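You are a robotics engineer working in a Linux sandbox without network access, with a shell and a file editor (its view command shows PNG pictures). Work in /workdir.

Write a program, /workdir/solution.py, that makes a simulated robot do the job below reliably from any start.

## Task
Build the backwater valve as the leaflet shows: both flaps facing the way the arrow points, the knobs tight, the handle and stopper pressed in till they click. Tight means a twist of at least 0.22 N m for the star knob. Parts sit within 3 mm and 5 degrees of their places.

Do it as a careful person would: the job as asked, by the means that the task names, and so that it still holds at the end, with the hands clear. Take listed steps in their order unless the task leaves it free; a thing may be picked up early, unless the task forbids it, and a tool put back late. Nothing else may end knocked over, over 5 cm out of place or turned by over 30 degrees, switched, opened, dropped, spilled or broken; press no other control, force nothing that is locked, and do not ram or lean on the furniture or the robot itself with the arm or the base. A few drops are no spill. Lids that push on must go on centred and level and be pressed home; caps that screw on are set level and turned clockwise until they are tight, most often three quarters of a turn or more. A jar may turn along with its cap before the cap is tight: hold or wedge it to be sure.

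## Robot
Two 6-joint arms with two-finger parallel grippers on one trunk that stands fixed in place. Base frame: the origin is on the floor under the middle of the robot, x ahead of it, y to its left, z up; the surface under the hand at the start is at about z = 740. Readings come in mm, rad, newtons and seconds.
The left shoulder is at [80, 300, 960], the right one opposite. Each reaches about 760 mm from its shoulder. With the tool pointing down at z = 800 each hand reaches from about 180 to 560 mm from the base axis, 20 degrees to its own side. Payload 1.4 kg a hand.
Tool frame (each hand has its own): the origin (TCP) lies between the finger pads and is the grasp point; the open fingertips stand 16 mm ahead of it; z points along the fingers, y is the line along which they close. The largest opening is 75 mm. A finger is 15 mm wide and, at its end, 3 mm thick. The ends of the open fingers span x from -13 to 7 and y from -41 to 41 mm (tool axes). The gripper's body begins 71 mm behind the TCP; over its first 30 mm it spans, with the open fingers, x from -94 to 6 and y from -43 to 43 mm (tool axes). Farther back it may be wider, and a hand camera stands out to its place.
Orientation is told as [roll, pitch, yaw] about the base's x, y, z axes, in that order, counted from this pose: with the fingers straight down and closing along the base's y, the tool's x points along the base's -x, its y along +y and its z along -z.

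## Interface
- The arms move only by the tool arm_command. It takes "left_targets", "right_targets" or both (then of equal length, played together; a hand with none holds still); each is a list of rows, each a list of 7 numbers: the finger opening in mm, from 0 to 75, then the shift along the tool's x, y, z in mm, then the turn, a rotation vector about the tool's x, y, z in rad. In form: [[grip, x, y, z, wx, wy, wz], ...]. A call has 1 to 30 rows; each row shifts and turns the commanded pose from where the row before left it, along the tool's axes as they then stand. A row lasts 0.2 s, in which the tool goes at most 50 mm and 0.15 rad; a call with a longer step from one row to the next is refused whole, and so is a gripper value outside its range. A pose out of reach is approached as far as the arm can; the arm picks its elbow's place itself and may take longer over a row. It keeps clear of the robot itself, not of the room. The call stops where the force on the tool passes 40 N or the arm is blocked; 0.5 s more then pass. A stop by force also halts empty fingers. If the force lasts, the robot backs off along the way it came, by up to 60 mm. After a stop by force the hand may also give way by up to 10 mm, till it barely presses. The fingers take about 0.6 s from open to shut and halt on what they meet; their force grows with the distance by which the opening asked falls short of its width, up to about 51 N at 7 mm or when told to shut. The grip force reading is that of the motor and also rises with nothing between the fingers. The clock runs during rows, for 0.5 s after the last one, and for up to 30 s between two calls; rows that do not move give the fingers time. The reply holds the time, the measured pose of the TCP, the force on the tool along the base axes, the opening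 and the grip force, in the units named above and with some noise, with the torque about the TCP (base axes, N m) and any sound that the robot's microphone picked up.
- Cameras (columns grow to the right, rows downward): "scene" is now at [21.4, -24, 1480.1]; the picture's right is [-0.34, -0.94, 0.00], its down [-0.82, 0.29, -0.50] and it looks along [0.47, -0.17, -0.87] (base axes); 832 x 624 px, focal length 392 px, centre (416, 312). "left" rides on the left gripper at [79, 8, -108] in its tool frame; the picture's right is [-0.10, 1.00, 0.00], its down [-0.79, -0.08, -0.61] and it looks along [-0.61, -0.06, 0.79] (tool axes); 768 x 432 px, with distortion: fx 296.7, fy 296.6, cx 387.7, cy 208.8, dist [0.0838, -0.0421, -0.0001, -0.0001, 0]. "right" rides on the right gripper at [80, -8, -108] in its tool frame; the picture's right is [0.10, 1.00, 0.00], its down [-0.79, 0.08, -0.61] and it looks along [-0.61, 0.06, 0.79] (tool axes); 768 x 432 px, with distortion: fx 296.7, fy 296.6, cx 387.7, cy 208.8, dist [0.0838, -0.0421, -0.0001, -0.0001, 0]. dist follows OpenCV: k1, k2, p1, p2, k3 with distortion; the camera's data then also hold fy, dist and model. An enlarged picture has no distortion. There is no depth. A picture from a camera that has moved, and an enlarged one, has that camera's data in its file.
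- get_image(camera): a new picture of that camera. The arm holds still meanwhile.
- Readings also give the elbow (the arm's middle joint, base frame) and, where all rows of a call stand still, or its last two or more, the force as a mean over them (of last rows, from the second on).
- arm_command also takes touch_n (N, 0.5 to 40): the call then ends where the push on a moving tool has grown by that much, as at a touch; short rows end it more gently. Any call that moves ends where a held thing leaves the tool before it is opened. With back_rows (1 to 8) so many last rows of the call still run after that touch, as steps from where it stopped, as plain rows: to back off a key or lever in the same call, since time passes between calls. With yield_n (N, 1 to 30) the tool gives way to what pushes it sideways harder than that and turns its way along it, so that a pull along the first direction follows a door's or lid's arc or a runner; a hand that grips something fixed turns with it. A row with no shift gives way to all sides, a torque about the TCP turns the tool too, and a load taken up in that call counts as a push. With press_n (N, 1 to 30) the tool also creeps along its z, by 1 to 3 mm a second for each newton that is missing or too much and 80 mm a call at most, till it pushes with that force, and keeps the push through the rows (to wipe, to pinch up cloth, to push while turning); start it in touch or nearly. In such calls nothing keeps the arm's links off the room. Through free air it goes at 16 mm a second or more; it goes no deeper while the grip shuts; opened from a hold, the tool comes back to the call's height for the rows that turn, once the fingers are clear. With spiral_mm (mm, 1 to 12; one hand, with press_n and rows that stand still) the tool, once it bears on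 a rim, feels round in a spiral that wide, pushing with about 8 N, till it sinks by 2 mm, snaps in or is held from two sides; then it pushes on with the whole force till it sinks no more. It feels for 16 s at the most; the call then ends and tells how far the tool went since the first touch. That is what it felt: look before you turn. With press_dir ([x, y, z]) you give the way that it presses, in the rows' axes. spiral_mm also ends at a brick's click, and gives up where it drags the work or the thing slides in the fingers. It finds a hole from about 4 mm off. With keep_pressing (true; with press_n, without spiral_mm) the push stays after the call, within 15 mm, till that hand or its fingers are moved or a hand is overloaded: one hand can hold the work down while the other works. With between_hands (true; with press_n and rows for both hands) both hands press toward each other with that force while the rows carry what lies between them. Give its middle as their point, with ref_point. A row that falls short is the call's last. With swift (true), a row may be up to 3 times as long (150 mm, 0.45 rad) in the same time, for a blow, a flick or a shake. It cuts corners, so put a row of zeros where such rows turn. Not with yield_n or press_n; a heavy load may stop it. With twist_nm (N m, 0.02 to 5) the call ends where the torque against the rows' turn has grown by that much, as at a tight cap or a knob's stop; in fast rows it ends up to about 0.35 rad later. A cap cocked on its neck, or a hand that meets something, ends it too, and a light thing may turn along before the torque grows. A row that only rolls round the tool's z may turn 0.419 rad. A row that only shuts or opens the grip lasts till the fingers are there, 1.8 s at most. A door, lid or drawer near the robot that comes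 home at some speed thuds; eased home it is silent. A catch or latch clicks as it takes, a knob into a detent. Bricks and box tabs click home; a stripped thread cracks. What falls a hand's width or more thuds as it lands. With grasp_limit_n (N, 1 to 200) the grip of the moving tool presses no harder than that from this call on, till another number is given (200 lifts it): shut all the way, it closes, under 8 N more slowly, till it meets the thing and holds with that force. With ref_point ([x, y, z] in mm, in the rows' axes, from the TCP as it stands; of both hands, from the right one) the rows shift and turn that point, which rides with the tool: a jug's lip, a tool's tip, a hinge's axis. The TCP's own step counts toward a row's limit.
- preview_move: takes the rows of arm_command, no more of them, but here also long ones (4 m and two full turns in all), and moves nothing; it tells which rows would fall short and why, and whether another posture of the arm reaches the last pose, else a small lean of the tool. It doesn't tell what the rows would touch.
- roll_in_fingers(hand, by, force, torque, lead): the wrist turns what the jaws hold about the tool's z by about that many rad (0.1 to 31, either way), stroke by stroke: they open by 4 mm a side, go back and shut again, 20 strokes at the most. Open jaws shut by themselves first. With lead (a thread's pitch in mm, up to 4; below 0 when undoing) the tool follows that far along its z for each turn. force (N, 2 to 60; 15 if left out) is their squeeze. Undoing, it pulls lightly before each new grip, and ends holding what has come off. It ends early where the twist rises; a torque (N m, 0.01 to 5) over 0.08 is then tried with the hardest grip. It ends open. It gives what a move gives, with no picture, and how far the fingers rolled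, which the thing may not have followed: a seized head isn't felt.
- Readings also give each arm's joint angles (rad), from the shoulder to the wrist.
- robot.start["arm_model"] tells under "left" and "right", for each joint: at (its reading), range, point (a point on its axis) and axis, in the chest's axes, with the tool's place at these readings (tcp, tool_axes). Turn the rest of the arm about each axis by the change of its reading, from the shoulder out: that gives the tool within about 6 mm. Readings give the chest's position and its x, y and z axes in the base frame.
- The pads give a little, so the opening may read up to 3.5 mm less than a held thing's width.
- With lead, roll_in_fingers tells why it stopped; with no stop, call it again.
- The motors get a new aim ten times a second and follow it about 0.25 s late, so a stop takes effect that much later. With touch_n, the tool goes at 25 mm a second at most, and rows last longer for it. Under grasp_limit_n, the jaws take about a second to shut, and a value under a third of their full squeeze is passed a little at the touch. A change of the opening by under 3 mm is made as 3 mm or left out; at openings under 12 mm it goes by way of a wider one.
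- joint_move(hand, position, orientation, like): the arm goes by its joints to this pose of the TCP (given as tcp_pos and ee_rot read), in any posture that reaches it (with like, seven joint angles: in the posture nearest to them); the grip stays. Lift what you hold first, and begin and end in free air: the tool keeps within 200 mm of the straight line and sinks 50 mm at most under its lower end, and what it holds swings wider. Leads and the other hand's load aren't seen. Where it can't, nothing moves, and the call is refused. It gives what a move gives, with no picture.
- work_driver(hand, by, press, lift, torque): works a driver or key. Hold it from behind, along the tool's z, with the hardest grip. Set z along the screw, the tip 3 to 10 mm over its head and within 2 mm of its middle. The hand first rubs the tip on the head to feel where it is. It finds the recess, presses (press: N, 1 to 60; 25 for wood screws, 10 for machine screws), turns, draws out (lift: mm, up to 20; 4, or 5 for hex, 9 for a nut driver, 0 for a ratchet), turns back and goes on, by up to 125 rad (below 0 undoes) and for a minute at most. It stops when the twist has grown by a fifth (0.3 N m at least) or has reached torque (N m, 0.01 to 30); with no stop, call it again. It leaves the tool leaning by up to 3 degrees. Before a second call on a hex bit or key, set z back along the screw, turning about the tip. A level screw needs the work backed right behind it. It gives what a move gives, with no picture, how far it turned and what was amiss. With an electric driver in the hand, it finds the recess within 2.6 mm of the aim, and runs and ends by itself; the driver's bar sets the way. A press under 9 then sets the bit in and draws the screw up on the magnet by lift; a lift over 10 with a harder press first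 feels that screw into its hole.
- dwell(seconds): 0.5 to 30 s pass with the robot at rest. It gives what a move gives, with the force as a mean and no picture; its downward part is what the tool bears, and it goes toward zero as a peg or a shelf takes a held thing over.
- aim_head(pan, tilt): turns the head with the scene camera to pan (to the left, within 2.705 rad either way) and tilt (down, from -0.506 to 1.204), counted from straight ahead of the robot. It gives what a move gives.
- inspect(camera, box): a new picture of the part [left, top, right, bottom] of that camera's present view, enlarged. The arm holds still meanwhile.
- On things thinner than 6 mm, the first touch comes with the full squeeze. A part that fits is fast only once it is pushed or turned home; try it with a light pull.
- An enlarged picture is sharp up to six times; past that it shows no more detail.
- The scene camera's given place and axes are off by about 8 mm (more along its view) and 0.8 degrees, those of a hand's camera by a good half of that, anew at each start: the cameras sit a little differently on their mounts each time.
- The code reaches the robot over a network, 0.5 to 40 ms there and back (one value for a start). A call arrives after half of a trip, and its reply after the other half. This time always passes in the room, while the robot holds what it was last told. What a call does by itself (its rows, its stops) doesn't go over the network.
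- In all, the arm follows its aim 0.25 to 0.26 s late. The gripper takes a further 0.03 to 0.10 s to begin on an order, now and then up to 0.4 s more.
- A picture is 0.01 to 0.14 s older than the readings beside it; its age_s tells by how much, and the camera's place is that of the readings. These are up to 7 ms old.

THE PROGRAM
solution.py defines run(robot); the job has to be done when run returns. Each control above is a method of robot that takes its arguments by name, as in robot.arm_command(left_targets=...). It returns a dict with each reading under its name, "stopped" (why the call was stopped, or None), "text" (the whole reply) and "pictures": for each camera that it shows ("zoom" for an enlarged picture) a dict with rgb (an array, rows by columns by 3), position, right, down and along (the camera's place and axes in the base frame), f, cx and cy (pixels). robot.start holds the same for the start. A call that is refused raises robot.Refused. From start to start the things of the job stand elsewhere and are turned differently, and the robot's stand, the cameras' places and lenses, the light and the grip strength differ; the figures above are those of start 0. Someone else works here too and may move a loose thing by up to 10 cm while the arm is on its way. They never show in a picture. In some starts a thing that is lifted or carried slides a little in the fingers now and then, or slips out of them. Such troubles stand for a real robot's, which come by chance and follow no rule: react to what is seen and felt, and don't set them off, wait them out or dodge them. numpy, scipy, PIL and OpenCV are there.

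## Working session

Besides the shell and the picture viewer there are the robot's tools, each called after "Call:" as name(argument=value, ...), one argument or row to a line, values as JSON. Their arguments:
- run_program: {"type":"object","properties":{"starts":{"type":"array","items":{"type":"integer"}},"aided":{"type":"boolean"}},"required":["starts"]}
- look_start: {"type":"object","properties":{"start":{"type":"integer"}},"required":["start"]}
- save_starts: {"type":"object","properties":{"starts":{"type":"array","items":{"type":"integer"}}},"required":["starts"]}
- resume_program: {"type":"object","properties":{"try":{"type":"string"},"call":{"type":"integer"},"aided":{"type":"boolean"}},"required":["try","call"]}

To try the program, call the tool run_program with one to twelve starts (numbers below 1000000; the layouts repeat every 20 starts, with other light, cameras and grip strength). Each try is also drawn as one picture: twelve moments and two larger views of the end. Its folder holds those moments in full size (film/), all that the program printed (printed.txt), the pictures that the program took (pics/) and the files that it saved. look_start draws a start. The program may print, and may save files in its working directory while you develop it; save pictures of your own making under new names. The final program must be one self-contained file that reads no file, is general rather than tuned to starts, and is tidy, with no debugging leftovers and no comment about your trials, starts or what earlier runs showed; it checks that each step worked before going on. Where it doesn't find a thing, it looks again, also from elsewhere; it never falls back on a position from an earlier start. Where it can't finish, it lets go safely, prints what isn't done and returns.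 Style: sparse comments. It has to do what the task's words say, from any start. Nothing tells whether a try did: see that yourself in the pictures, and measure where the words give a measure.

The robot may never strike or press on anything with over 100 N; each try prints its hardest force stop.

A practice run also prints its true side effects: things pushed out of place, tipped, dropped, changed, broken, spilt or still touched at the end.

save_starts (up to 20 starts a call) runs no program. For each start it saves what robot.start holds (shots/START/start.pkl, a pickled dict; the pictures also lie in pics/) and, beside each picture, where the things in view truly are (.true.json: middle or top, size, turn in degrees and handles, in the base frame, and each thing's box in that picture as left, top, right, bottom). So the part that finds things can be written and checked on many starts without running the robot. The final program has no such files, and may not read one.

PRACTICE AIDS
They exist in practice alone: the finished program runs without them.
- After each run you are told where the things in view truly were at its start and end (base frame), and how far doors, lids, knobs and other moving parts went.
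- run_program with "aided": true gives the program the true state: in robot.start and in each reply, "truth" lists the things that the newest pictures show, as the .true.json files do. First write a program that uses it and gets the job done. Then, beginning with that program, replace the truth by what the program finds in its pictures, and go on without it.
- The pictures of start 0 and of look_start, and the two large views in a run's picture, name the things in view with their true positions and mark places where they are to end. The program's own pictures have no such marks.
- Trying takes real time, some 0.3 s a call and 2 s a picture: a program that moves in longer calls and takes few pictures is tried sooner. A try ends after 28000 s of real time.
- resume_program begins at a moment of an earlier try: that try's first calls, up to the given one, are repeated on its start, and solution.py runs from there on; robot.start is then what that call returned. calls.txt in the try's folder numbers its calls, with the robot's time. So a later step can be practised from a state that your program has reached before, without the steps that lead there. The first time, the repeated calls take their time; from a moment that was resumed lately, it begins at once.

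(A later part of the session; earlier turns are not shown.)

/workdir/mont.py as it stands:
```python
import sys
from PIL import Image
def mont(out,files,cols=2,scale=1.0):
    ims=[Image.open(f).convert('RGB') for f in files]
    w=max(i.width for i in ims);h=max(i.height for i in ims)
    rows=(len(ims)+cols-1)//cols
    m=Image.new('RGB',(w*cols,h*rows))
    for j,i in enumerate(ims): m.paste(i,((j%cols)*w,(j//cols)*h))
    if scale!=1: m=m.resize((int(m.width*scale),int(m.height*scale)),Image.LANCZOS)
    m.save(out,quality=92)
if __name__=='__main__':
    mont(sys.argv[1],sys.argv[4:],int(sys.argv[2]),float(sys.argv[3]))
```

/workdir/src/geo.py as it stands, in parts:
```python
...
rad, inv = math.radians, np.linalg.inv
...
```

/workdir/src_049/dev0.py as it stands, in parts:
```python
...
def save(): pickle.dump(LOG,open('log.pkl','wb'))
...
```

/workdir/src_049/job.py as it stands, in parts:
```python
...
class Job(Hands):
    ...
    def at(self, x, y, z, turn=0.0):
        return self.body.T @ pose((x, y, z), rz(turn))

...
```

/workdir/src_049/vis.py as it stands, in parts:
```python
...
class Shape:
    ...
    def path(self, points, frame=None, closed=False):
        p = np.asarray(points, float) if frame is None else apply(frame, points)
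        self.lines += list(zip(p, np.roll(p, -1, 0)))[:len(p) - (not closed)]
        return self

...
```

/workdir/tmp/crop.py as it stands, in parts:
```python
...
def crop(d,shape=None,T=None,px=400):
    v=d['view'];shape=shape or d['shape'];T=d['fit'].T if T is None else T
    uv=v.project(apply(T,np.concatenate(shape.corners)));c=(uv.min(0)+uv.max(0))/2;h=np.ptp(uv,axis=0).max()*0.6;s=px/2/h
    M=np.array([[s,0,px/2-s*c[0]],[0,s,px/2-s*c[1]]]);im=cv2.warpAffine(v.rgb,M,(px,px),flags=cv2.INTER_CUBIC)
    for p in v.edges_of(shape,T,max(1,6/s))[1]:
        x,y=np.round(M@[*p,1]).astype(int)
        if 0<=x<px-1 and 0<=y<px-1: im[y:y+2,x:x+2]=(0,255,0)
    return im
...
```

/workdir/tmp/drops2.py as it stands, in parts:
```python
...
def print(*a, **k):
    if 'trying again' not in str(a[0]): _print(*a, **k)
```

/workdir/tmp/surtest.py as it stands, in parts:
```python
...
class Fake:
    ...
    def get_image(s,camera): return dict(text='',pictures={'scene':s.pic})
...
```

View /workdir/tmp/ends49.png

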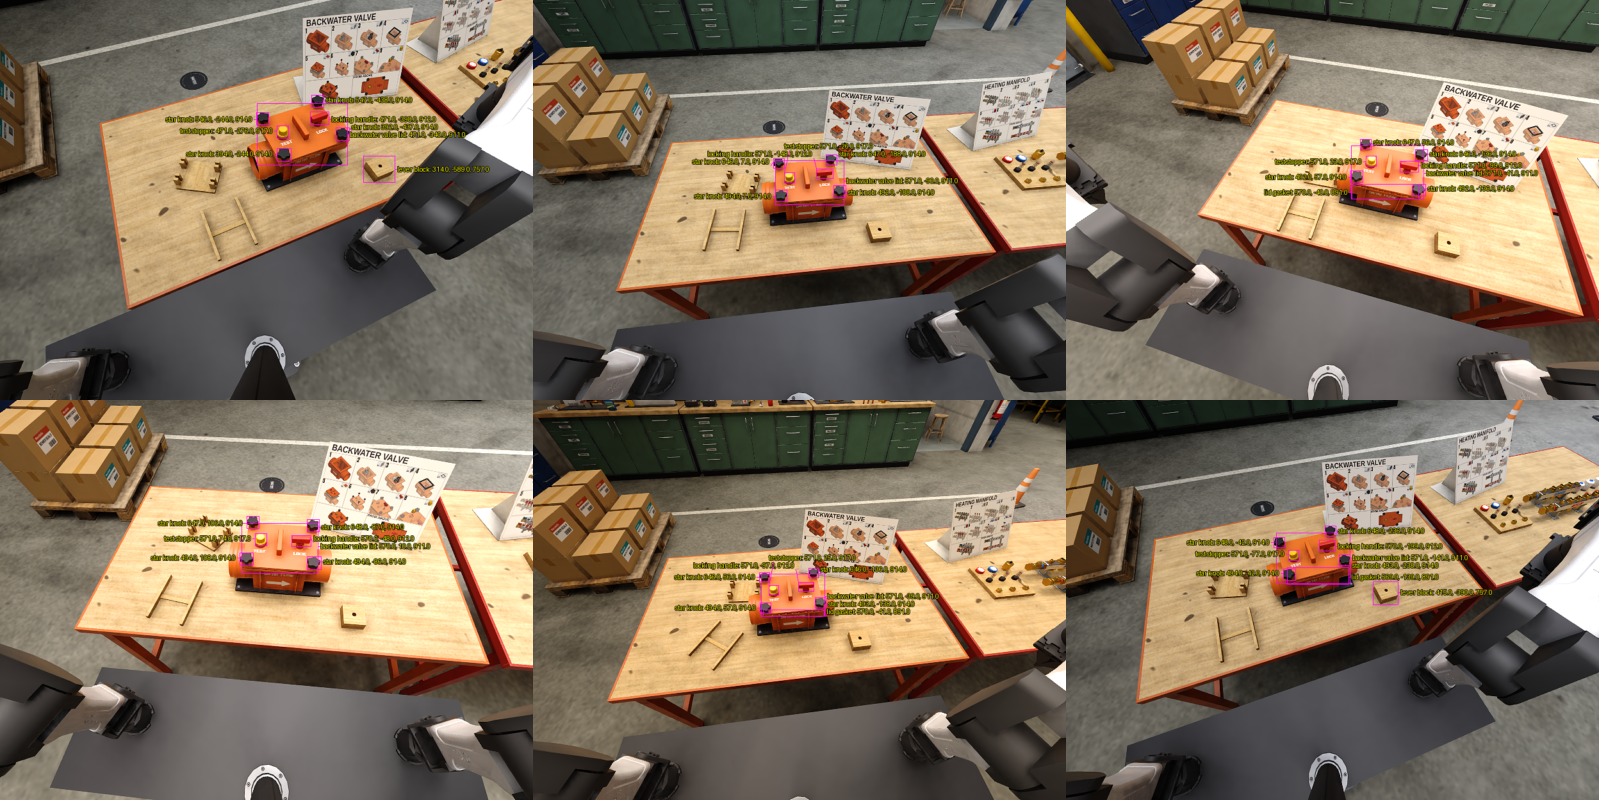

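Call:
run_program(
  starts=[207],
)

```text
start 207: the program ran to its end; ended at 2218 s after 1221 calls; force stops 0; side effects: none; picture: runs/050_start207/film.png
truly, at the start (base frame, mm): steel flap gate middle [330.0, 685.0, 815.0], turned -103.0 degrees; black flap gate middle [346.0, 753.0, 815.0], turned -103.0 degrees; lid gasket middle [123.0, 585.0, 757.0], turned -49.0 degrees; backwater valve lid middle [632.0, 224.0, 758.0], turned -48.0 degrees; star knob middle [336.0, 258.0, 753.0], turned 180.0 degrees; star knob middle [280.0, 299.0, 753.0], turned -120.0 degrees; star knob middle [579.0, 395.0, 753.0], turned -145.0 degrees; star knob middle [541.0, 457.0, 753.0], turned -19.0 degrees; locking handle middle [493.0, 5.0, 752.0], turned 139.0 degrees; test stopper middle [555.0, 72.0, 756.0], turned -124.0 degrees; gasket rest middle [123.0, 585.0, 748.0], turned -49.0 degrees; gate rack middle [339.0, 724.0, 762.0], turned 77.0 degrees; lever block middle [463.0, 124.0, 757.0], turned -45.0 degrees
truly, at the end (base frame, mm): lid gasket middle [397.0, 409.0, 891.0], turned -45.0 degrees; backwater valve lid middle [396.0, 411.0, 911.0], turned -45.0 degrees; star knob middle [272.0, 424.0, 914.0], turned -159.0 degrees; star knob middle [409.0, 287.0, 914.0], turned 178.0 degrees; star knob middle [518.0, 395.0, 914.0], turned -156.0 degrees; star knob middle [383.0, 534.0, 914.0], turned 36.0 degrees; locking handle middle [437.0, 371.0, 912.0], turned 135.0 degrees; test stopper middle [351.0, 457.0, 917.0], turned -72.0 degrees; gasket rest middle [122.0, 585.0, 748.0], turned -49.0 degrees; gate rack middle [339.0, 724.0, 762.0], turned 77.0 degrees
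the knob 1 has not caught the thread; trying again
the handle slipped out of the fingers; trying again
The valve is built.
```

Call:
run_program(
  starts=[208,209,210,211,212,213],
)

```text
start 208: the program ran to its end; ended at 2742 s after 1386 calls; force stops 0; side effects: none; picture: runs/051_start208/film.png
truly, at the start (base frame, mm): steel flap gate middle [643.0, 226.0, 815.0], turned -176.0 degrees; black flap gate middle [713.0, 231.0, 815.0], turned -176.0 degrees; lid gasket middle [411.0, 234.0, 757.0], turned -87.0 degrees; backwater valve lid middle [577.0, -368.0, 758.0], turned -83.0 degrees; star knob middle [550.0, 185.0, 753.0], turned -64.0 degrees; star knob middle [381.0, -381.0, 753.0], turned -15.0 degrees; star knob middle [379.0, -2.0, 753.0], turned 59.0 degrees; locking handle middle [359.0, -112.0, 752.0], turned 144.0 degrees; test stopper middle [455.0, -180.0, 756.0], turned 74.0 degrees; lever block middle [415.0, -290.0, 757.0], turned -90.0 degrees; gasket rest middle [411.0, 234.0, 748.0], turned -87.0 degrees; gate rack middle [683.0, 229.0, 762.0], turned 4.0 degrees
truly, at the end (base frame, mm): steel flap gate middle [569.0, 3.0, 823.0], turned -90.0 degrees; black flap gate middle [571.0, -68.0, 823.0], turned -90.0 degrees; lid gasket middle [569.0, -39.0, 891.0], turned 90.0 degrees; backwater valve lid middle [571.0, -41.0, 911.0], turned -90.0 degrees; star knob middle [646.0, -136.0, 914.0], turned 140.0 degrees; star knob middle [647.0, 56.0, 914.0], turned -103.0 degrees; star knob middle [492.0, 58.0, 914.0], turned 154.0 degrees; star knob middle [492.0, -137.0, 914.0], turned 160.0 degrees; locking handle middle [571.0, -99.0, 912.0], turned 90.0 degrees; test stopper middle [571.0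, 23.0, 917.0], turned 96.0 degrees
the steel gate was not gripped; trying again
the black gate slipped out of the fingers; trying again
no way found to bring the black gate to its place; trying again
The valve is built.

start 209: the program ran to its end; ended at 2245 s after 1280 calls; force stops 0; side effects: none; picture: runs/051_start209/film.png
truly, at the start (base frame, mm): steel flap gate middle [658.0, 230.0, 815.0], turned 149.0 degrees; black flap gate middle [718.0, 194.0, 815.0], turned 149.0 degrees; lid gasket middle [479.0, 280.0, 757.0], turned -81.0 degrees; backwater valve lid middle [596.0, -416.0, 758.0], turned 0.0 degrees; star knob middle [425.0, -271.0, 753.0], turned 100.0 degrees; star knob middle [342.0, -71.0, 753.0], turned -168.0 degrees; star knob middle [373.0, -190.0, 753.0], turned -160.0 degrees; star knob middle [474.0, 88.0, 753.0], turned 137.0 degrees; locking handle middle [382.0, -424.0, 752.0], turned 174.0 degrees; test stopper middle [436.0, -96.0, 756.0], turned 176.0 degrees; lever block middle [415.0, -340.0, 757.0], turned -90.0 degrees; gasket rest middle [479.0, 280.0, 748.0], turned -81.0 degrees; gate rack middle [692.0, 209.0, 762.0], turned -31.0 degrees
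truly, at the end (base frame, mm): steel flap gate middle [570.0, -47.0, 823.0], turned -90.0 degrees; black flap gate middle [569.0, -118.0, 823.0], turned -90.0 degrees; lid gasket middle [569.0, -90.0, 891.0], turned -90.0 degrees; backwater valve lid middle [571.0, -90.0, 911.0], turned -90.0 degrees; star knob middle [646.0, -188.0, 914.0], turned -129.0 degrees; star knob middle [494.0, -188.0, 914.0], turned -67.0 degrees; star knob middle [493.0, 6.0, 914.0], turned -91.0 degrees; star knob middle [646.0, 7.0, 914.0], turned -170.0 degrees; locking handle middle [571.0, -148.0, 912.0], turned 90.0 degrees; test stopper middle [571.0, -26.0, 917.0], turned -173.0 degrees
The valve is built.

start 210: the program ran to its end; ended at 2245 s after 1210 calls; force stops 0; side effects: none; picture: runs/051_start210/film.png
truly, at the start (base frame, mm): steel flap gate middle [659.0, 274.0, 815.0], turned 144.0 degrees; black flap gate middle [716.0, 232.0, 815.0], turned 144.0 degrees; lid gasket middle [441.0, 305.0, 757.0], turned -73.0 degrees; backwater valve lid middle [600.0, -486.0, 758.0], turned 85.0 degrees; star knob middle [322.0, 12.0, 753.0], turned -152.0 degrees; star knob middle [394.0, 18.0, 753.0], turned -115.0 degrees; star knob middle [339.0, -319.0, 753.0], turned -133.0 degrees; star knob middle [384.0, -424.0, 753.0], turned 82.0 degrees; locking handle middle [387.0, -200.0, 752.0], turned -167.0 degrees; test stopper middle [551.0, -306.0, 756.0], turned -69.0 degrees; lever block middle [415.0, -290.0, 757.0], turned -90.0 degrees; gasket rest middle [441.0, 305.0, 748.0], turned -73.0 degrees; gate rack middle [692.0, 250.0, 762.0], turned -36.0 degrees
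truly, at the end (base frame, mm): black flap gate middle [571.0, -67.0, 823.0], turned -90.0 degrees; lid gasket middle [570.0, -41.0, 891.0], turned -90.0 degrees; backwater valve lid middle [571.0, -40.0, 911.0], turned -90.0 degrees; star knob middle [493.0, -138.0, 914.0], turned -82.0 degrees; star knob middle [648.0, 56.0, 914.0], turned -25.0 degrees; star knob middle [493.0, 56.0, 914.0], turned -92.0 degrees; star knob middle [646.0, -136.0, 914.0], turned 135.0 degrees; locking handle middle [571.0, -98.0, 912.0], turned 90.0 degrees; test stopper middle [571.0, 24.0, 917.0], turned -147.0 degrees
the stopper slipped out of the fingers; trying again
The valve is built.

start 211: the program ran to its end; ended at 2109 s after 1179 calls; force stops 0; side effects: none; picture: runs/051_start211/film.png
truly, at the start (base frame, mm): steel flap gate middle [691.0, 302.0, 815.0], turned -160.0 degrees; black flap gate middle [757.0, 326.0, 815.0], turned -160.0 degrees; lid gasket middle [449.0, 373.0, 757.0], turned -76.0 degrees; backwater valve lid middle [611.0, -295.0, 758.0], turned -91.0 degrees; star knob middle [397.0, 171.0, 753.0], turned 180.0 degrees; star knob middle [434.0, -338.0, 753.0], turned -110.0 degrees; star knob middle [440.0, -61.0, 753.0], turned -75.0 degrees; star knob middle [411.0, 81.0, 753.0], turned -2.0 degrees; locking handle middle [349.0, -91.0, 752.0], turned -30.0 degrees; test stopper middle [442.0, -453.0, 756.0], turned -21.0 degrees; lever block middle [415.0, -240.0, 757.0], turned -90.0 degrees; gasket rest middle [449.0, 373.0, 748.0], turned -76.0 degrees; gate rack middle [728.0, 316.0, 762.0], turned 20.0 degrees
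truly, at the end (base frame, mm): steel flap gate middle [570.0, 52.0, 823.0], turned -90.0 degrees; lid gasket middle [570.0, 11.0, 891.0], turned -90.0 degrees; backwater valve lid middle [571.0, 9.0, 911.0], turned -90.0 degrees; star knob middle [492.0, -88.0, 914.0], turned -129.0 degrees; star knob middle [648.0, -87.0, 914.0], turned 19.0 degrees; star knob middle [648.0, 106.0, 914.0], turned -36.0 degrees; star knob middle [494.0, 108.0, 914.0], turned 40.0 degrees; locking handle middle [571.0, -49.0, 912.0], turned 91.0 degrees; test stopper middle [571.0, 73.0, 917.0], turned 101.0 degrees
The valve is built.

start 212: the program ran to its end; ended at 2022 s after 1133 calls; force stops 0; side effects: none; picture: runs/051_start212/film.png
truly, at the start (base frame, mm): steel flap gate middle [669.0, 121.0, 815.0], turned -147.0 degrees; black flap gate middle [728.0, 159.0, 815.0], turned -147.0 degrees; lid gasket middle [504.0, 255.0, 757.0], turned -87.0 degrees; backwater valve lid middle [506.0, -514.0, 758.0], turned 82.0 degrees; star knob middle [404.0, 40.0, 753.0], turned 163.0 degrees; star knob middle [407.0, -51.0, 753.0], turned 5.0 degrees; star knob middle [384.0, -143.0, 753.0], turned -179.0 degrees; star knob middle [325.0, 13.0, 753.0], turned -177.0 degrees; locking handle middle [416.0, -216.0, 752.0], turned -81.0 degrees; test stopper middle [361.0, -451.0, 756.0], turned 81.0 degrees; lever block middle [415.0, -340.0, 757.0], turned -90.0 degrees; gasket rest middle [504.0, 255.0, 748.0], turned -87.0 degrees; gate rack middle [703.0, 143.0, 762.0], turned 33.0 degrees; backwater valve leaflet middle [838.0, -405.0, 873.0], turned -111.0 degrees
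truly, at the end (base frame, mm): steel flap gate middle [570.0, -48.0, 823.0], turned -90.0 degrees; black flap gate middle [570.0, -118.0, 823.0], turned -90.0 degrees; lid gasket middle [571.0, -90.0, 891.0], turned -90.0 degrees; backwater valve lid middle [570.0, -89.0, 911.0], turned -90.0 degrees; star knob middle [646.0, -188.0, 914.0], turned -157.0 degrees; star knob middle [648.0, 8.0, 914.0], turned 45.0 degrees; star knob middle [493.0, 6.0, 914.0], turned -93.0 degrees; star knob middle [493.0, -188.0, 914.0], turned -105.0 degrees; locking handle middle [570.0, -147.0, 912.0], turned 91.0 degrees; test stopper middle [570.0, -25.0, 917.0], turned 167.0 degrees
The valve is built.

start 213: the program ran to its end; ended at 1957 s after 1036 calls; force stops 0; side effects: none; picture: runs/051_start213/film.png
truly, at the start (base frame, mm): steel flap gate middle [223.0, 718.0, 815.0], turned -123.0 degrees; black flap gate middle [261.0, 777.0, 815.0], turned -123.0 degrees; lid gasket middle [61.0, 534.0, 757.0], turned -39.0 degrees; backwater valve lid middle [593.0, 235.0, 758.0], turned -46.0 degrees; star knob middle [319.0, 292.0, 753.0], turned 9.0 degrees; star knob middle [351.0, 638.0, 753.0], turned -161.0 degrees; star knob middle [334.0, 152.0, 753.0], turned -44.0 degrees; locking handle middle [675.0, 64.0, 752.0], turned 42.0 degrees; test stopper middle [474.0, 64.0, 756.0], turned -63.0 degrees; lever block middle [428.0, 159.0, 757.0], turned -45.0 degrees; backwater valve leaflet middle [760.0, 456.0, 873.0], turned -62.0 degrees
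truly, at the end (base frame, mm): lid gasket middle [360.0, 444.0, 891.0], turned -45.0 degrees; backwater valve lid middle [360.0, 446.0, 911.0], turned -45.0 degrees; star knob middle [485.0, 431.0, 914.0], turned -13.0 degrees; star knob middle [238.0, 461.0, 914.0], turned 57.0 degrees; star knob middle [346.0, 567.0, 914.0], turned -130.0 degrees; star knob middle [375.0, 324.0, 914.0], turned 62.0 degrees; locking handle middle [401.0, 405.0, 912.0], turned 137.0 degrees; test stopper middle [315.0, 491.0, 917.0], turned 26.0 degrees; gasket rest middle [60.0, 534.0, 748.0], turned -39.0 degrees; gate rack middle [245.0, 751.0, 762.0], turned 57.0 degrees
The valve is built.
```

```bash
cd /workdir; md5sum solution.py runs/049_start200/solution.py runs/051_start213/solution.py; python3 - <<'EOF'
from PIL import Image, ImageDraw
import glob
fs=sorted(glob.glob('/workdir/runs/05[01]_start*/film.png'))
W=Image.new('RGB',(4*480,2*360))
for i,f in enumerate(fs):
    im=Image.open(f).convert('RGB').crop((53,600,586,1000)).resize((480,360)); ImageDraw.Draw(im).text((4,4),f.split('/')[-2],fill='white')
    W.paste(im,((i%4)*480,(i//4)*360))
W.save('/workdir/tmp/ends51.png')
EOF
for r in 048_start108 048_start94 048_start96; do grep -A1 "torque grew" runs/$r/log.txt | grep "twist_nm': 0.36" | sed -E 's/.*Tq//' | tr '\n' ' '; echo; done
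ls runs/049_start202/pics | wc -l; ls runs/049_start202/pics | sort -n | grep png | head -90 | tr '\n' ' '; cat runs/049_start202/pics/$(ls runs/049_start202/pics | sort -n | grep zoom.json | head -1)
```

```text
f6c01776cf706d0da14186bb08a04a65  solution.py
f6c01776cf706d0da14186bb08a04a65  runs/049_start200/solution.py
f6c01776cf706d0da14186bb08a04a65  runs/051_start213/solution.py
 [ 0.01 -0.02 -0.05]  [ 0.08 -0.03 -0.14]  [-0.07 -0.04 -0.16]  [ 0.03  0.05 -0.14] 
 [ 0.13 -0.05 -0.05]  [ 0.03  0.06 -0.08]  [ 0.01 -0.43 -0.13]  [ 0.24  0.26 -0.19] 
 [ 0.04 -0.09 -0.09]  [ 0.11  0.16 -0.06]  [ 0.04  0.02 -0.02]  [-0.09  0.04 -0.07] 
414
000_left.png 000_right.png 000_scene.png 009_scene.png 010_zoom.png 011_scene.png 012_zoom.png 013_zoom.png 014_zoom.png 015_zoom.png 016_zoom.png 018_zoom.png 019_zoom.png 020_zoom.png 023_zoom.png 024_zoom.png 026_zoom.png 029_zoom.png 031_zoom.png 034_zoom.png 036_zoom.png 040_zoom.png 042_zoom.png 048_zoom.png 049_zoom.png 051_zoom.png 054_zoom.png 056_zoom.png 059_zoom.png 061_zoom.png 064_zoom.png 066_zoom.png 070_right.png 071_zoom.png 074_left.png 076_left.png 077_zoom.png 078_zoom.png 082_right.png 083_zoom.png 086_left.png 087_zoom.png 089_left.png 090_zoom.png 095_scene.png 096_scene.png 097_zoom.png 102_zoom.png 104_zoom.png 113_left.png 114_zoom.png 119_left.png 120_zoom.png 124_left.png 125_zoom.png 139_left.png 140_zoom.png 146_zoom.png 147_scene.png 148_scene.png 149_zoom.png 153_zoom.png 158_zoom.png 162_zoom.png 165_zoom.png 168_zoom.png 173_zoom.png 188_zoom.png 192_zoom.png 204_left.png 205_zoom.png 209_left.png 210_zoom.png 221_left.png 222_zoom.png 229_zoom.png 230_scene.png 231_scene.png 232_zoom.png 236_zoom.png 238_zoom.png 243_right.png 246_right.png 247_zoom.png 253_right.png 254_zoom.png 266_right.png 267_zoom.png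 273_zoom.png 274_scene.png {"position": [27.5, 20.0, 1484.8], "right": [0.2615, -0.9652, 0.0], "down": [-0.8059, -0.2183, -0.5503], "along": [0.5312, 0.1439, -0.835], "f": 1585.2, "cx": 40.7, "cy": 434.1, "age_s": 0.042}
```

View /workdir/tmp/ends51.png

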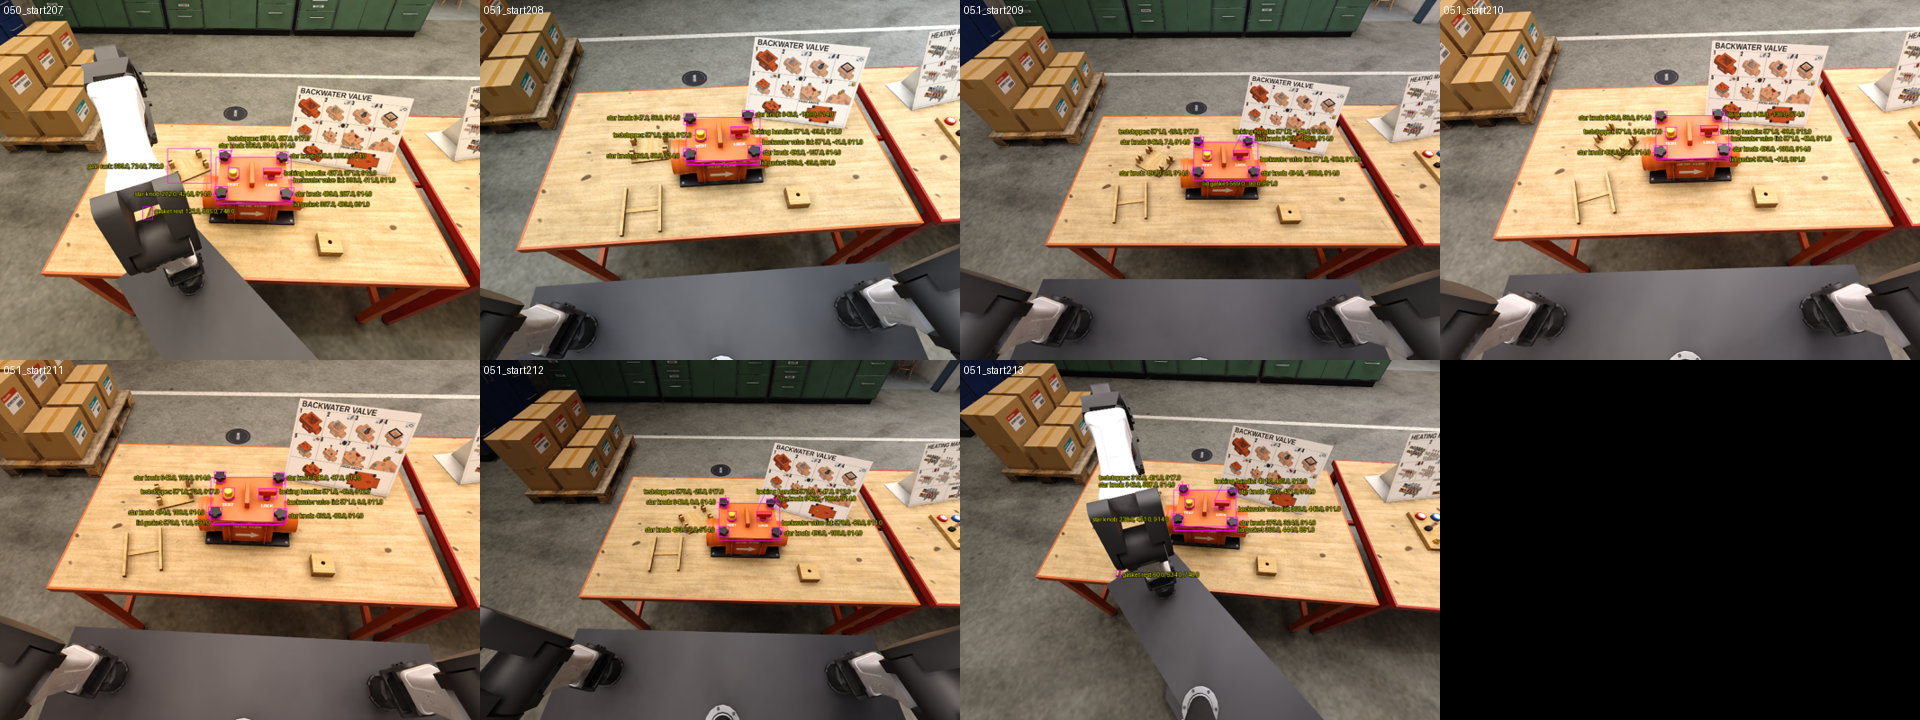

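```bash
cd /workdir; grep -B5 -A6 "torque grew" runs/048_start94/log.txt | head -22 | sed -E 's/ +/ /g' | cut -c1-190; cat tmp/e44.py | head -30; python3 - <<'EOF'
from PIL import Image, ImageDraw
import glob,os,re,json
rows=[]
for r in ['049_start201','049_start202','049_start206','050_start207','051_start210','051_start211','051_start213']:
    fs=sorted(glob.glob(f'/workdir/runs/{r}/pics/*.png'),key=lambda f:int(os.path.basename(f).split('_')[0]))
    n=[os.path.basename(f)[:-4] for f in fs]
    print(r,[n[i] for i in range(len(n)-2) if n[i].endswith('zoom') and n[i+1].endswith('scene') and n[i+2].endswith('scene')][:9])
EOF
```

```text
 457 902s L fingers 0 -> None | at [-95.7 65.8 32.4] lag [-0.2 -0.5 -0.4] open 36.4 F [ 1. -1. 3.] Tq [0.07 0.23 0.01] 
 458 905s send {'twist_nm': 0.25} | at [-105.3 70.5 32.4] lag [-2.5 -1.5 -0.8] open 36.4 F [-2. -2. 1.] Tq [-0.15 -0.09 -0.09]
 459 906s L fingers 54.60 -> None | at [-106.7 71.8 32.7] lag [-1.2 -0.1 -0.5] open 54.4 F [-2. -2. -1.] Tq [0.01 0. 0.02] 
 460 909s L settle <-96.2,66.4,33.0 y-86 t134> 2.00 tries=1 -> 0.84 | at [-96.9 66.8 33. ] lag [0.2 0.4 0. ] open 54.4 F [ 0. 0. -0.] Tq [0. 0.01 0.03] 
 461 910s L fingers 0 -> None | at [-94.8 66.7 33.2] lag [ 0.1 -1.7 0.1] open 36.4 F [ 1. -1. -0.] Tq [0.03 0.03 0.05] 
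 462 912s STOPPED stopped in row 7 (left hand): the torque grew by the amount asked; the commanded pose is now the measured one
 462 912s send {'twist_nm': 0.25} | at [-100.6 67.6 32.8] lag [0. 0. 0.] open 36.4 F [2. 1. 2.] Tq [ 0. 0.1 -0.06]
 463 913s L fingers 54.60 -> None | at [-101. 67.7 32.7] lag [ 0.1 0.4 -0.1] open 54.4 F [2. 0. 0.] Tq [ 0. 0.02 -0.01] 
 464 914s L fingers 0 -> None | at [-100.8 67.5 32.3] lag [-0.1 0.2 -0.5] open 36.4 F [-0. -0. -0.] Tq [ 0.14 -0.07 -0.02] 
 465 915s STOPPED stopped in row 3 (left hand): the torque grew by the amount asked; the commanded pose is now the measured one
 465 915s send {'twist_nm': 0.36} | at [-101. 67.5 32.2] lag [0. 0. 0.] open 36.4 F [ 2. -0. 1.] Tq [ 0.13 -0.05 -0.05]
 466 916s L fingers 54.60 -> None | at [-101.4 67.7 32.2] lag [0.2 0.5 0. ] open 54.4 F [ 1. 0. -1.] Tq [ 0.05 -0.04 0.03] 
 467 918s send {'twist_nm': 0.36} | at [-107.3 70.1 33.2] lag [-0.1 2.1 0.3] open 54.4 F [-2. -2. -1.] Tq [-0.01 -0.04 0.04]
 467 918s leave left
 468 919s L glide <-122.2,57.8,79.3 y-140 t134> -> None | at [-122.3 57. 76.4] lag [-0.7 0.1 -3. ] open 54.4 F [ 0. 0. -0.] Tq [0.01 0.06 0.01] 
 470 928s R travel [-1.2 -0.3 1.7 1.2 0. 0. ] -> None | at [ 796.1 -317.5 195.1] lag [ 0.8 -0.5 0.2] open 25.6 F [ 1. -1. 1.] Tq [-0.01 0. 0.03] 
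--
 615 1208s L fingers 0 -> None | at [97.8 68.4 32.8] lag [-0. 0.7 -1.2] open 37.1 F [-0. 0. -0.] Tq [0.05 0.01 0.02] 
 616 1211s send {'twist_nm': 0.25} | at [90.4 73.6 32.4] lag [ 0.8 -1. -1.7] open 37.1 F [-2. 0. 1.] Tq [-0.2 -0.17 0.04]
 617 1212s L fingers 53.90 -> None | at [89.7 72.7 31.9] lag [-0.1 -0.3 -2.2] open 54.4 F [ 0. -0. 1.] Tq [0.03 0. 0. ] 
 618 1214s L settle <98.6,68.5,34.0 y-90 t142> 2.00 tries=1 -> 0.72 | at [98. 68.5 33.6] lag [ 0. 0.3 -0.2] open 54.4 F [1. 0. 2.] Tq [-0.02 0. 0.02] 
 619 1215s L fingers 0 -> None | at [98.1 68.5 33.5] lag [ 0. 0.2 -0.2] open 37.4 F [ 1. -1. 1.] Tq [0.17 0.11 0.01] 
def run(robot):
    job = restore(robot, '/workdir/runs/039_start81/state_236.pkl'); DEV['calls'] = 255
    a, lid = job.arms[1], job.things['lid']
    d = noted('/workdir/runs/039_start81/n0252_regard_LID.pkl'); lid.T = d['fit'].T
    tool = d['view'].T @ inv(a.mount)
    for arm in job.arms: arm.take(robot.start); arm.aim = arm.read; arm.local = np.eye(4)
    a.grip = 0.0; a.held = lid; a.grasp = a.taken = inv(tool) @ lid.T
    a.hold = Grip(inv(a.grasp), 16.4, 34, 0.0); lid.home = lid.T; lid.T = a.place() @ a.grasp
    job.before = job.head.look()
    try: job.regard(a)
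    except Trouble as why: print(why)
    job.recover()
    try:
        job.persist(job.fit_cover, 'lid', LID_LEVEL, LID_LEVEL, (0,), tries=6)
        print('lid on')
    except Trouble as why: print('Stopped', why); job.give_up()
049_start201 ['070_zoom', '227_zoom', '323_zoom', '364_zoom', '407_zoom', '706_zoom', '869_zoom', '1029_zoom', '1189_zoom']
049_start202 ['090_zoom', '146_zoom', '229_zoom', '273_zoom', '372_zoom', '667_zoom', '831_zoom', '1000_zoom', '1165_zoom']
049_start206 ['071_zoom', '153_zoom', '218_zoom', '265_zoom', '318_zoom', '617_zoom', '782_zoom', '956_zoom', '1122_zoom']
050_start207 ['100_zoom', '152_zoom', '196_zoom', '242_zoom', '291_zoom', '627_zoom', '790_zoom', '952_zoom', '1126_zoom']
051_start210 ['085_zoom', '160_zoom', '227_zoom', '263_zoom', '350_zoom', '639_zoom', '808_zoom', '976_zoom', '1135_zoom']
051_start211 ['072_zoom', '147_zoom', '213_zoom', '265_zoom', '310_zoom', '489_zoom', '784_zoom', '948_zoom', '1111_zoom']
051_start213 ['092_zoom', '134_zoom', '219_zoom', '260_zoom', '305_zoom', '475_zoom', '646_zoom', '806_zoom', '977_zoom']
```

```bash
cd /workdir; cmp solution.py final_049.py && cat > solution.py <<'EOF'
import numpy as np
from scipy.spatial.transform import Rotation
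def frame(r):
    return Rotation.from_euler("xyz", r["left_ee_rot"]).as_matrix() @ np.diag([-1.0, 1.0, -1.0])
def knob(robot, tcp):
    t = robot.get_image(camera="scene").get("truth") or []
    t = t.get("things", []) if isinstance(t, dict) else t
    ks = [k for k in t if "knob" in k["name"]]
    if not ks or min(np.linalg.norm(np.array(k["centre"]) - tcp) for k in ks) > 60:
        t = robot.get_image(camera="left").get("truth") or []
        t = t.get("things", []) if isinstance(t, dict) else t
        ks = [k for k in t if "knob" in k["name"]]
    k = min(ks, key=lambda k: np.linalg.norm(np.array(k["centre"]) - tcp))
    return k["centre"], k["yaw"]
def run(robot):
    r = robot.start; R0 = frame(r)
    print("start", r["left_opening"], knob(robot, np.array(r["left_tcp_pos"])))
    w = R0.T @ np.array([0, 0, -0.012])
    for n in range(16):
        r = robot.arm_command(left_targets=[[0, 0, 0, 0, *map(float, w)]] + [[0.0] * 7] * 4, ref_point=[0, 0, 14])
        R = frame(r); arm = -14 * R[:, 2] / 1000
        tz = r["left_ft_torque"][2] + np.cross(arm, r["left_contact_force"])[2]
        print(f"asked {np.degrees(0.012 * (n + 1)):.1f} tool {-np.degrees(Rotation.from_matrix(R @ R0.T).as_rotvec()[2]):.1f} twist {tz:.2f}", knob(robot, np.array(r["left_tcp_pos"]))[1], r["stopped"] or "")
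        if abs(tz) > 0.7: break
EOF
python3 mont.py tmp/gates.png 4 0.5 runs/049_start201/pics/364_zoom.png runs/049_start202/pics/273_zoom.png runs/049_start206/pics/265_zoom.png runs/050_start207/pics/242_zoom.png runs/051_start210/pics/263_zoom.png runs/051_start211/pics/265_zoom.png runs/051_start213/pics/260_zoom.png runs/051_start212/pics/$(ls runs/051_start212/pics | grep png | sort -n | awk '{a[NR]=$0} END{c=0; for(i=1;i<NR-1;i++) if(a[i]~/zoom/&&a[i+1]~/scene/&&a[i+2]~/scene/&&++c==4) print a[i]}'); ls tmp/gates*
```

```text
tmp/gates.png
```

Call:
resume_program(
  try="048_start94",
  call=465,
  aided=true,
)

```text
start 94: the program ran to its end; ended at 941 s after 33 calls; force stops 0; side effects: bw knob2 is still touched; picture: runs/052_start94/film.png
truly, at the start (base frame, mm): steel flap gate middle [500.0, 593.0, 815.0], turned -167.0 degrees; black flap gate middle [569.0, 609.0, 815.0], turned -167.0 degrees; lid gasket middle [340.0, 597.0, 757.0], turned -92.0 degrees; backwater valve lid middle [484.0, -93.0, 758.0], turned -93.0 degrees; star knob middle [268.0, 375.0, 753.0], turned 85.0 degrees; star knob middle [332.0, 159.0, 753.0], turned -63.0 degrees; star knob middle [657.0, 266.0, 753.0], turned 53.0 degrees; star knob middle [289.0, 83.0, 753.0], turned 168.0 degrees; locking handle middle [298.0, -141.0, 752.0], turned -152.0 degrees; test stopper middle [230.0, -48.0, 756.0], turned 69.0 degrees; gasket rest middle [340.0, 597.0, 748.0], turned -92.0 degrees; lever block middle [315.0, 10.0, 757.0], turned -90.0 degrees; gate rack middle [539.0, 602.0, 762.0], turned 13.0 degrees; backwater valve leaflet middle [770.0, -83.0, 873.0], turned -108.0 degrees
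truly, at the end (base frame, mm): steel flap gate middle [470.0, 302.0, 823.0], turned -90.0 degrees; lid gasket middle [470.0, 260.0, 891.0], turned -90.0 degrees; backwater valve lid middle [471.0, 261.0, 911.0], turned -90.0 degrees; star knob middle [268.0, 375.0, 753.0], turned 85.0 degrees; star knob middle [332.0, 159.0, 753.0], turned -63.0 degrees; star knob middle [546.0, 358.0, 914.0], turned 147.0 degrees; star knob middle [289.0, 83.0, 753.0], turned 168.0 degrees; locking handle middle [298.0, -141.0, 752.0], turned -152.0 degrees; test stopper middle [230.0, -48.0, 756.0], turned 69.0 degrees; gate rack middle [537.0, 601.0, 762.0], turned 13.0 degrees; gasket rest middle [340.0, 597.0, 748.0], turned -92.0 degrees; lever block middle [315.0, 10.0, 757.0], turned -90.0 degrees; backwater valve leaflet middle [770.0, -83.0, 873.0], turned -108.0 degrees
start 36.4 ([546.0, 358.0, 914.0], 157.0)
asked 0.7 tool 0.4 twist 0.16 157.0 
asked 1.4 tool 0.6 twist 0.19 156.0 
asked 2.1 tool 1.4 twist 0.20 156.0 
asked 2.8 tool 2.3 twist 0.27 155.0 
asked 3.4 tool 3.3 twist 0.27 154.0 
asked 4.1 tool 3.9 twist 0.23 153.0 
asked 4.8 tool 4.5 twist 0.29 153.0 
asked 5.5 tool 5.2 twist 0.33 152.0 
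asked 6.2 tool 5.8 twist 0.32 152.0 
asked 6.9 tool 6.5 twist 0.25 151.0 
asked 7.6 tool 7.1 twist 0.22 150.0 
asked 8.3 tool 7.7 twist 0.26 150.0 
asked 8.9 tool 8.5 twist 0.27 149.0 
asked 9.6 tool 9.1 twist 0.32 148.0 
asked 10.3 tool 10.4 twist 0.21 147.0 
asked 11.0 tool 10.6 twist 0.31 147.0
```

```bash
cd /workdir; cp solution.py tmp/probe.py; cp final_049.py solution.py; md5sum solution.py
```

```text
f6c01776cf706d0da14186bb08a04a65  solution.py
```

View /workdir/tmp/gates.png

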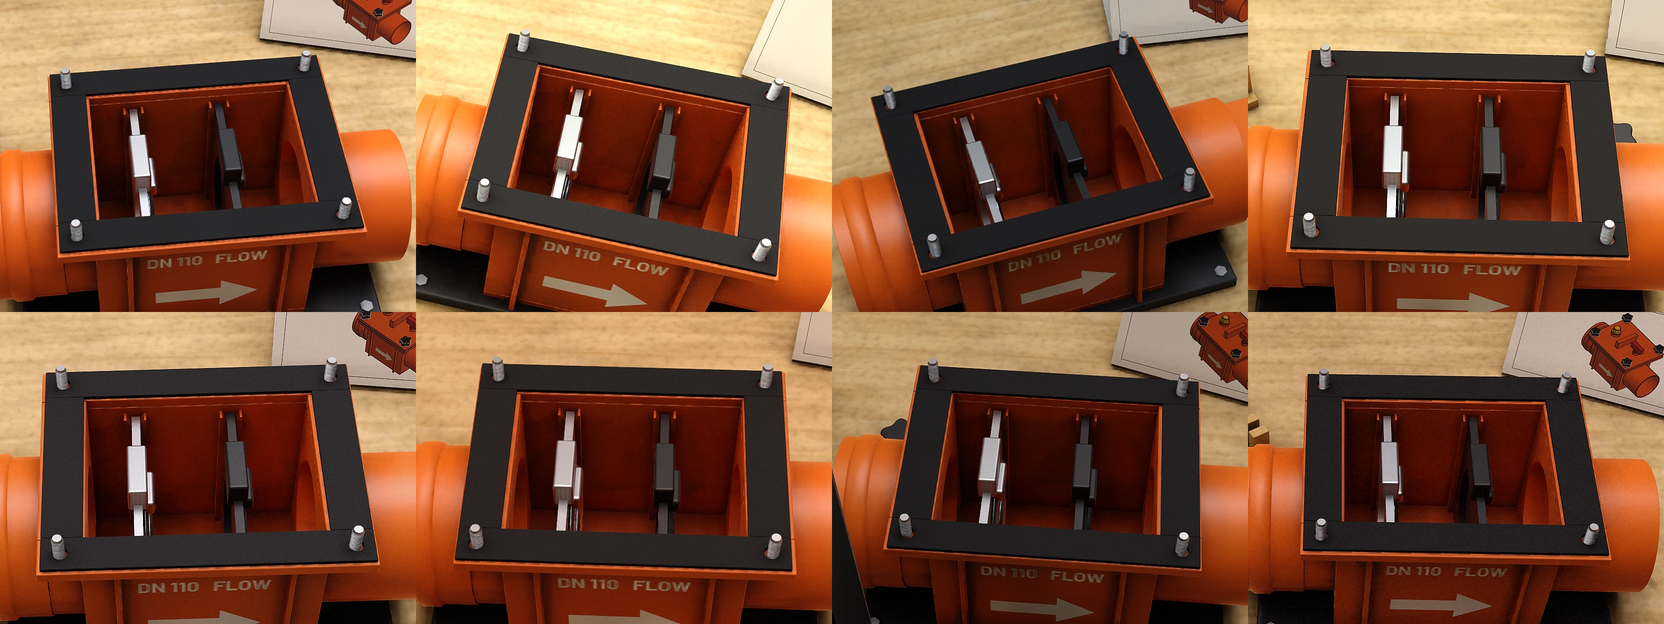

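```bash
cd /workdir; cat > solution.py <<'EOF'
import numpy as np
from scipy.spatial.transform import Rotation
def frame(r):
    return Rotation.from_euler("xyz", r["left_ee_rot"]).as_matrix() @ np.diag([-1.0, 1.0, -1.0])
def knob(robot, tcp):
    t = robot.get_image(camera="left").get("truth") or []
    t = t.get("things", []) if isinstance(t, dict) else t
    ks = [k for k in t if "knob" in k["name"]]
    k = min(ks, key=lambda k: np.linalg.norm(np.array(k["centre"]) - tcp))
    return k["centre"][2], k["yaw"]
def run(robot):
    r = robot.start; R0 = frame(r); tcp = np.array(r["left_tcp_pos"]); down = R0.T @ np.array([0, 0, -1.0]); at = [0.0]
    def step(grip, d, still=3):
        n = int(abs(d) / 7) + 1
        r = robot.arm_command(left_targets=[[grip, 0, 0, 0, *map(float, down * np.radians(d / n))]] * n + [[grip] + [0.0] * 6] * still, ref_point=[0, 0, 14])
        at[0] += d; R = frame(r)
        for line in r["text"].splitlines():
            if "heard" in line: print(line)
        if r["stopped"]: print(r["stopped"])
        return r["left_ft_torque"][2] + np.cross(-14 * R[:, 2] / 1000, r["left_contact_force"])[2]
    def sweep(tag, grip, to, by=4.0):
        step(grip, 0); n = round(abs(to - at[0]) / by); d = (to - at[0]) / n; out = []
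        for _ in range(n):
            out.append(step(grip, d))
            if abs(out[-1]) > 1.3: break
        print(tag, " ".join(f"{t:.2f}" for t in out), knob(robot, tcp)); return abs(out[-1]) > 1.3
    def shift(to): step(54, 0); step(54, to - at[0])
    sweep("undo", 0, -42); shift(30); sweep("undo", 0, -42)
    sweep("open fwd", 54, 30); shift(-42)
    for k in range(5):
        if sweep("tighten", 0, 30): break
        shift(-42)
    step(54, 0)
EOF
```

```text
(no output)
```

Call:
resume_program(
  try="048_start94",
  call=465,
  aided=true,
)

```text
start 94: the program ran to its end; ended at 1148 s after 167 calls; force stops 0; side effects: bw lid is still touched; bw knob2 is still touched; picture: runs/053_start94/film.png
truly, at the start (base frame, mm): steel flap gate middle [500.0, 593.0, 815.0], turned -167.0 degrees; black flap gate middle [569.0, 609.0, 815.0], turned -167.0 degrees; lid gasket middle [340.0, 597.0, 757.0], turned -92.0 degrees; backwater valve lid middle [484.0, -93.0, 758.0], turned -93.0 degrees; star knob middle [268.0, 375.0, 753.0], turned 85.0 degrees; star knob middle [332.0, 159.0, 753.0], turned -63.0 degrees; star knob middle [657.0, 266.0, 753.0], turned 53.0 degrees; star knob middle [289.0, 83.0, 753.0], turned 168.0 degrees; locking handle middle [298.0, -141.0, 752.0], turned -152.0 degrees; test stopper middle [230.0, -48.0, 756.0], turned 69.0 degrees; gasket rest middle [340.0, 597.0, 748.0], turned -92.0 degrees; lever block middle [315.0, 10.0, 757.0], turned -90.0 degrees; gate rack middle [539.0, 602.0, 762.0], turned 13.0 degrees; backwater valve leaflet middle [770.0, -83.0, 873.0], turned -108.0 degrees
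truly, at the end (base frame, mm): steel flap gate middle [470.0, 302.0, 823.0], turned -90.0 degrees; lid gasket middle [470.0, 260.0, 892.0], turned -90.0 degrees; backwater valve lid middle [471.0, 261.0, 911.0], turned -90.0 degrees; star knob middle [268.0, 375.0, 753.0], turned 85.0 degrees; star knob middle [332.0, 159.0, 753.0], turned -63.0 degrees; star knob middle [547.0, 358.0, 914.0], turned 105.0 degrees; star knob middle [289.0, 83.0, 753.0], turned 168.0 degrees; locking handle middle [298.0, -141.0, 752.0], turned -152.0 degrees; test stopper middle [230.0, -48.0, 756.0], turned 69.0 degrees; gate rack middle [537.0, 601.0, 762.0], turned 13.0 degrees; gasket rest middle [340.0, 597.0, 748.0], turned -92.0 degrees; lever block middle [315.0, 10.0, 757.0], turned -90.0 degrees; backwater valve leaflet middle [770.0, -83.0, 873.0], turned -108.0 degrees
undo -0.07 -0.13 -0.07 -0.04 -0.01 -0.03 0.01 0.00 -0.05 -0.01 (914.0, -161.0)
undo 0.02 0.01 0.03 -0.04 -0.08 -0.04 0.03 -0.07 -0.04 -0.07 -0.04 -0.03 -0.03 -0.09 -0.09 -0.06 -0.03 -0.02 (914.0, -88.0)
open fwd 0.02 0.02 0.00 -0.01 0.03 0.01 0.02 0.05 0.05 0.03 0.02 0.01 0.04 0.06 0.05 -0.02 0.03 0.01 (914.0, -88.0)
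tighten 0.05 0.03 0.08 0.00 0.06 0.02 -0.04 0.02 0.00 -0.01 -0.03 0.10 -0.03 0.04 -0.01 -0.00 -0.02 -0.04 (914.0, -162.0)
tighten 0.01 -0.02 0.06 0.02 0.06 -0.00 0.08 0.17 0.04 0.07 0.22 0.11 0.22 0.23 0.30 0.39 0.35 0.39 (914.0, 129.0)
stopped in row 4 (left hand): the held thing left the tool; the commanded pose is now the measured one
tighten 0.82 0.90 0.90 0.90 0.96 0.98 1.06 1.03 0.53 0.15 0.33 0.35 0.40 0.55 0.56 0.57 0.54 0.02 (914.0, 104.0)
tighten 0.02 0.06 0.01 0.05 -0.01 0.08 0.02 -0.00 0.03 0.06 0.02 0.06 0.02 0.03 0.01 -0.01 0.00 0.04 (914.0, 105.0)
tighten -0.04 0.03 0.04 0.04 0.06 0.08 0.04 0.02 0.01 0.04 0.02 0.01 0.01 -0.01 0.02 0.03 -0.02 0.01 (914.0, 105.0)
```

```bash
cd /workdir; cp solution.py tmp/probe2.py; cp final_049.py solution.py; md5sum solution.py
```

```text
f6c01776cf706d0da14186bb08a04a65  solution.py
```

```bash
cd /workdir; cat > solution.py <<'EOF'
import numpy as np
from scipy.spatial.transform import Rotation
def frame(r):
    return Rotation.from_euler("xyz", r["left_ee_rot"]).as_matrix() @ np.diag([-1.0, 1.0, -1.0])
def knob(robot, tcp):
    t = robot.get_image(camera="left").get("truth") or []
    t = t.get("things", []) if isinstance(t, dict) else t
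    ks = [k for k in t if "knob" in k["name"]]
    return min(ks, key=lambda k: np.linalg.norm(np.array(k["centre"]) - tcp))["yaw"] % 360
def run(robot):
    r = robot.start; R0 = frame(r); tcp = np.array(r["left_tcp_pos"]); tip = tcp + 14 * R0[:, 2]
    T0 = np.eye(4); T0[:3, :3], T0[:3, 3] = R0, tcp
    S = dict(aim=T0, at=0.0, r=r)
    def pose(a):
        R = Rotation.from_rotvec([0, 0, -np.radians(a)]).as_matrix(); T = np.eye(4); T[:3, :3] = R @ R0; T[:3, 3] = tip + R @ (tcp - tip); return T
    def go(grip, to, per=7.0, still=2, **kw):
        stop = None; path = list(np.linspace(S["at"], to, int(abs(to - S["at"]) / per) + 2)[1:]) + [to] * still
        rows = []
        for a in path[:30]:
            T = pose(a); d = np.linalg.inv(S["aim"]) @ T; S["aim"] = T; S["at"] = a
            rows.append([grip, *map(float, d[:3, 3]), *map(float, Rotation.from_matrix(d[:3, :3]).as_rotvec())])
        r = S["r"] = robot.arm_command(left_targets=rows, **kw)
        for line in r["text"].splitlines():
            if "heard" in line: print(line)
        if r["stopped"]:
            S["aim"] = np.eye(4); S["aim"][:3, :3], S["aim"][:3, 3] = frame(r), r["left_tcp_pos"]
            S["at"] = -np.degrees(Rotation.from_matrix(frame(r) @ R0.T).as_rotvec()[2])
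        return r["stopped"]
    def twist(r): return r["left_ft_torque"][2] + np.cross(-14 * frame(r)[:, 2] / 1000, r["left_contact_force"])[2]
    def relax(): go(54, S["at"]); go(0, S["at"])
    for per, limits in ((0.5, (0.15, 0.22, 0.3, 0.36, 0.45)), (1.2, (0.22, 0.36, 0.5)), (2.9, (0.22, 0.36, 0.5, 0.65))):
        go(0, -28); out = []
        for lim in limits:
            relax(); stop = go(0, 34, per, 0, twist_nm=lim)
            while not stop and S["at"] < 33.9:
                relax(); stop = go(0, 34, per, 0, twist_nm=lim)
            out.append(f"{lim}: {157 - knob(robot, tcp):.0f}{'' if stop else '(no stop)'} rest {twist(S['r']):.2f}")
        print("deg/row", per, " | ".join(out))
    go(0, -10); relax(); 
    for a in (0, 10, 20, 30):
        go(0, a, 2.0, 0); out = [twist(S["r"])]
        for t in (0.5, 1, 3): out.append(twist(robot.dwell(seconds=t)))
        print("to", a, "knob", 157 - knob(robot, tcp), "twist over time", np.round(out, 2))
    go(54, S["at"])
EOF
```

```text
(no output)
```

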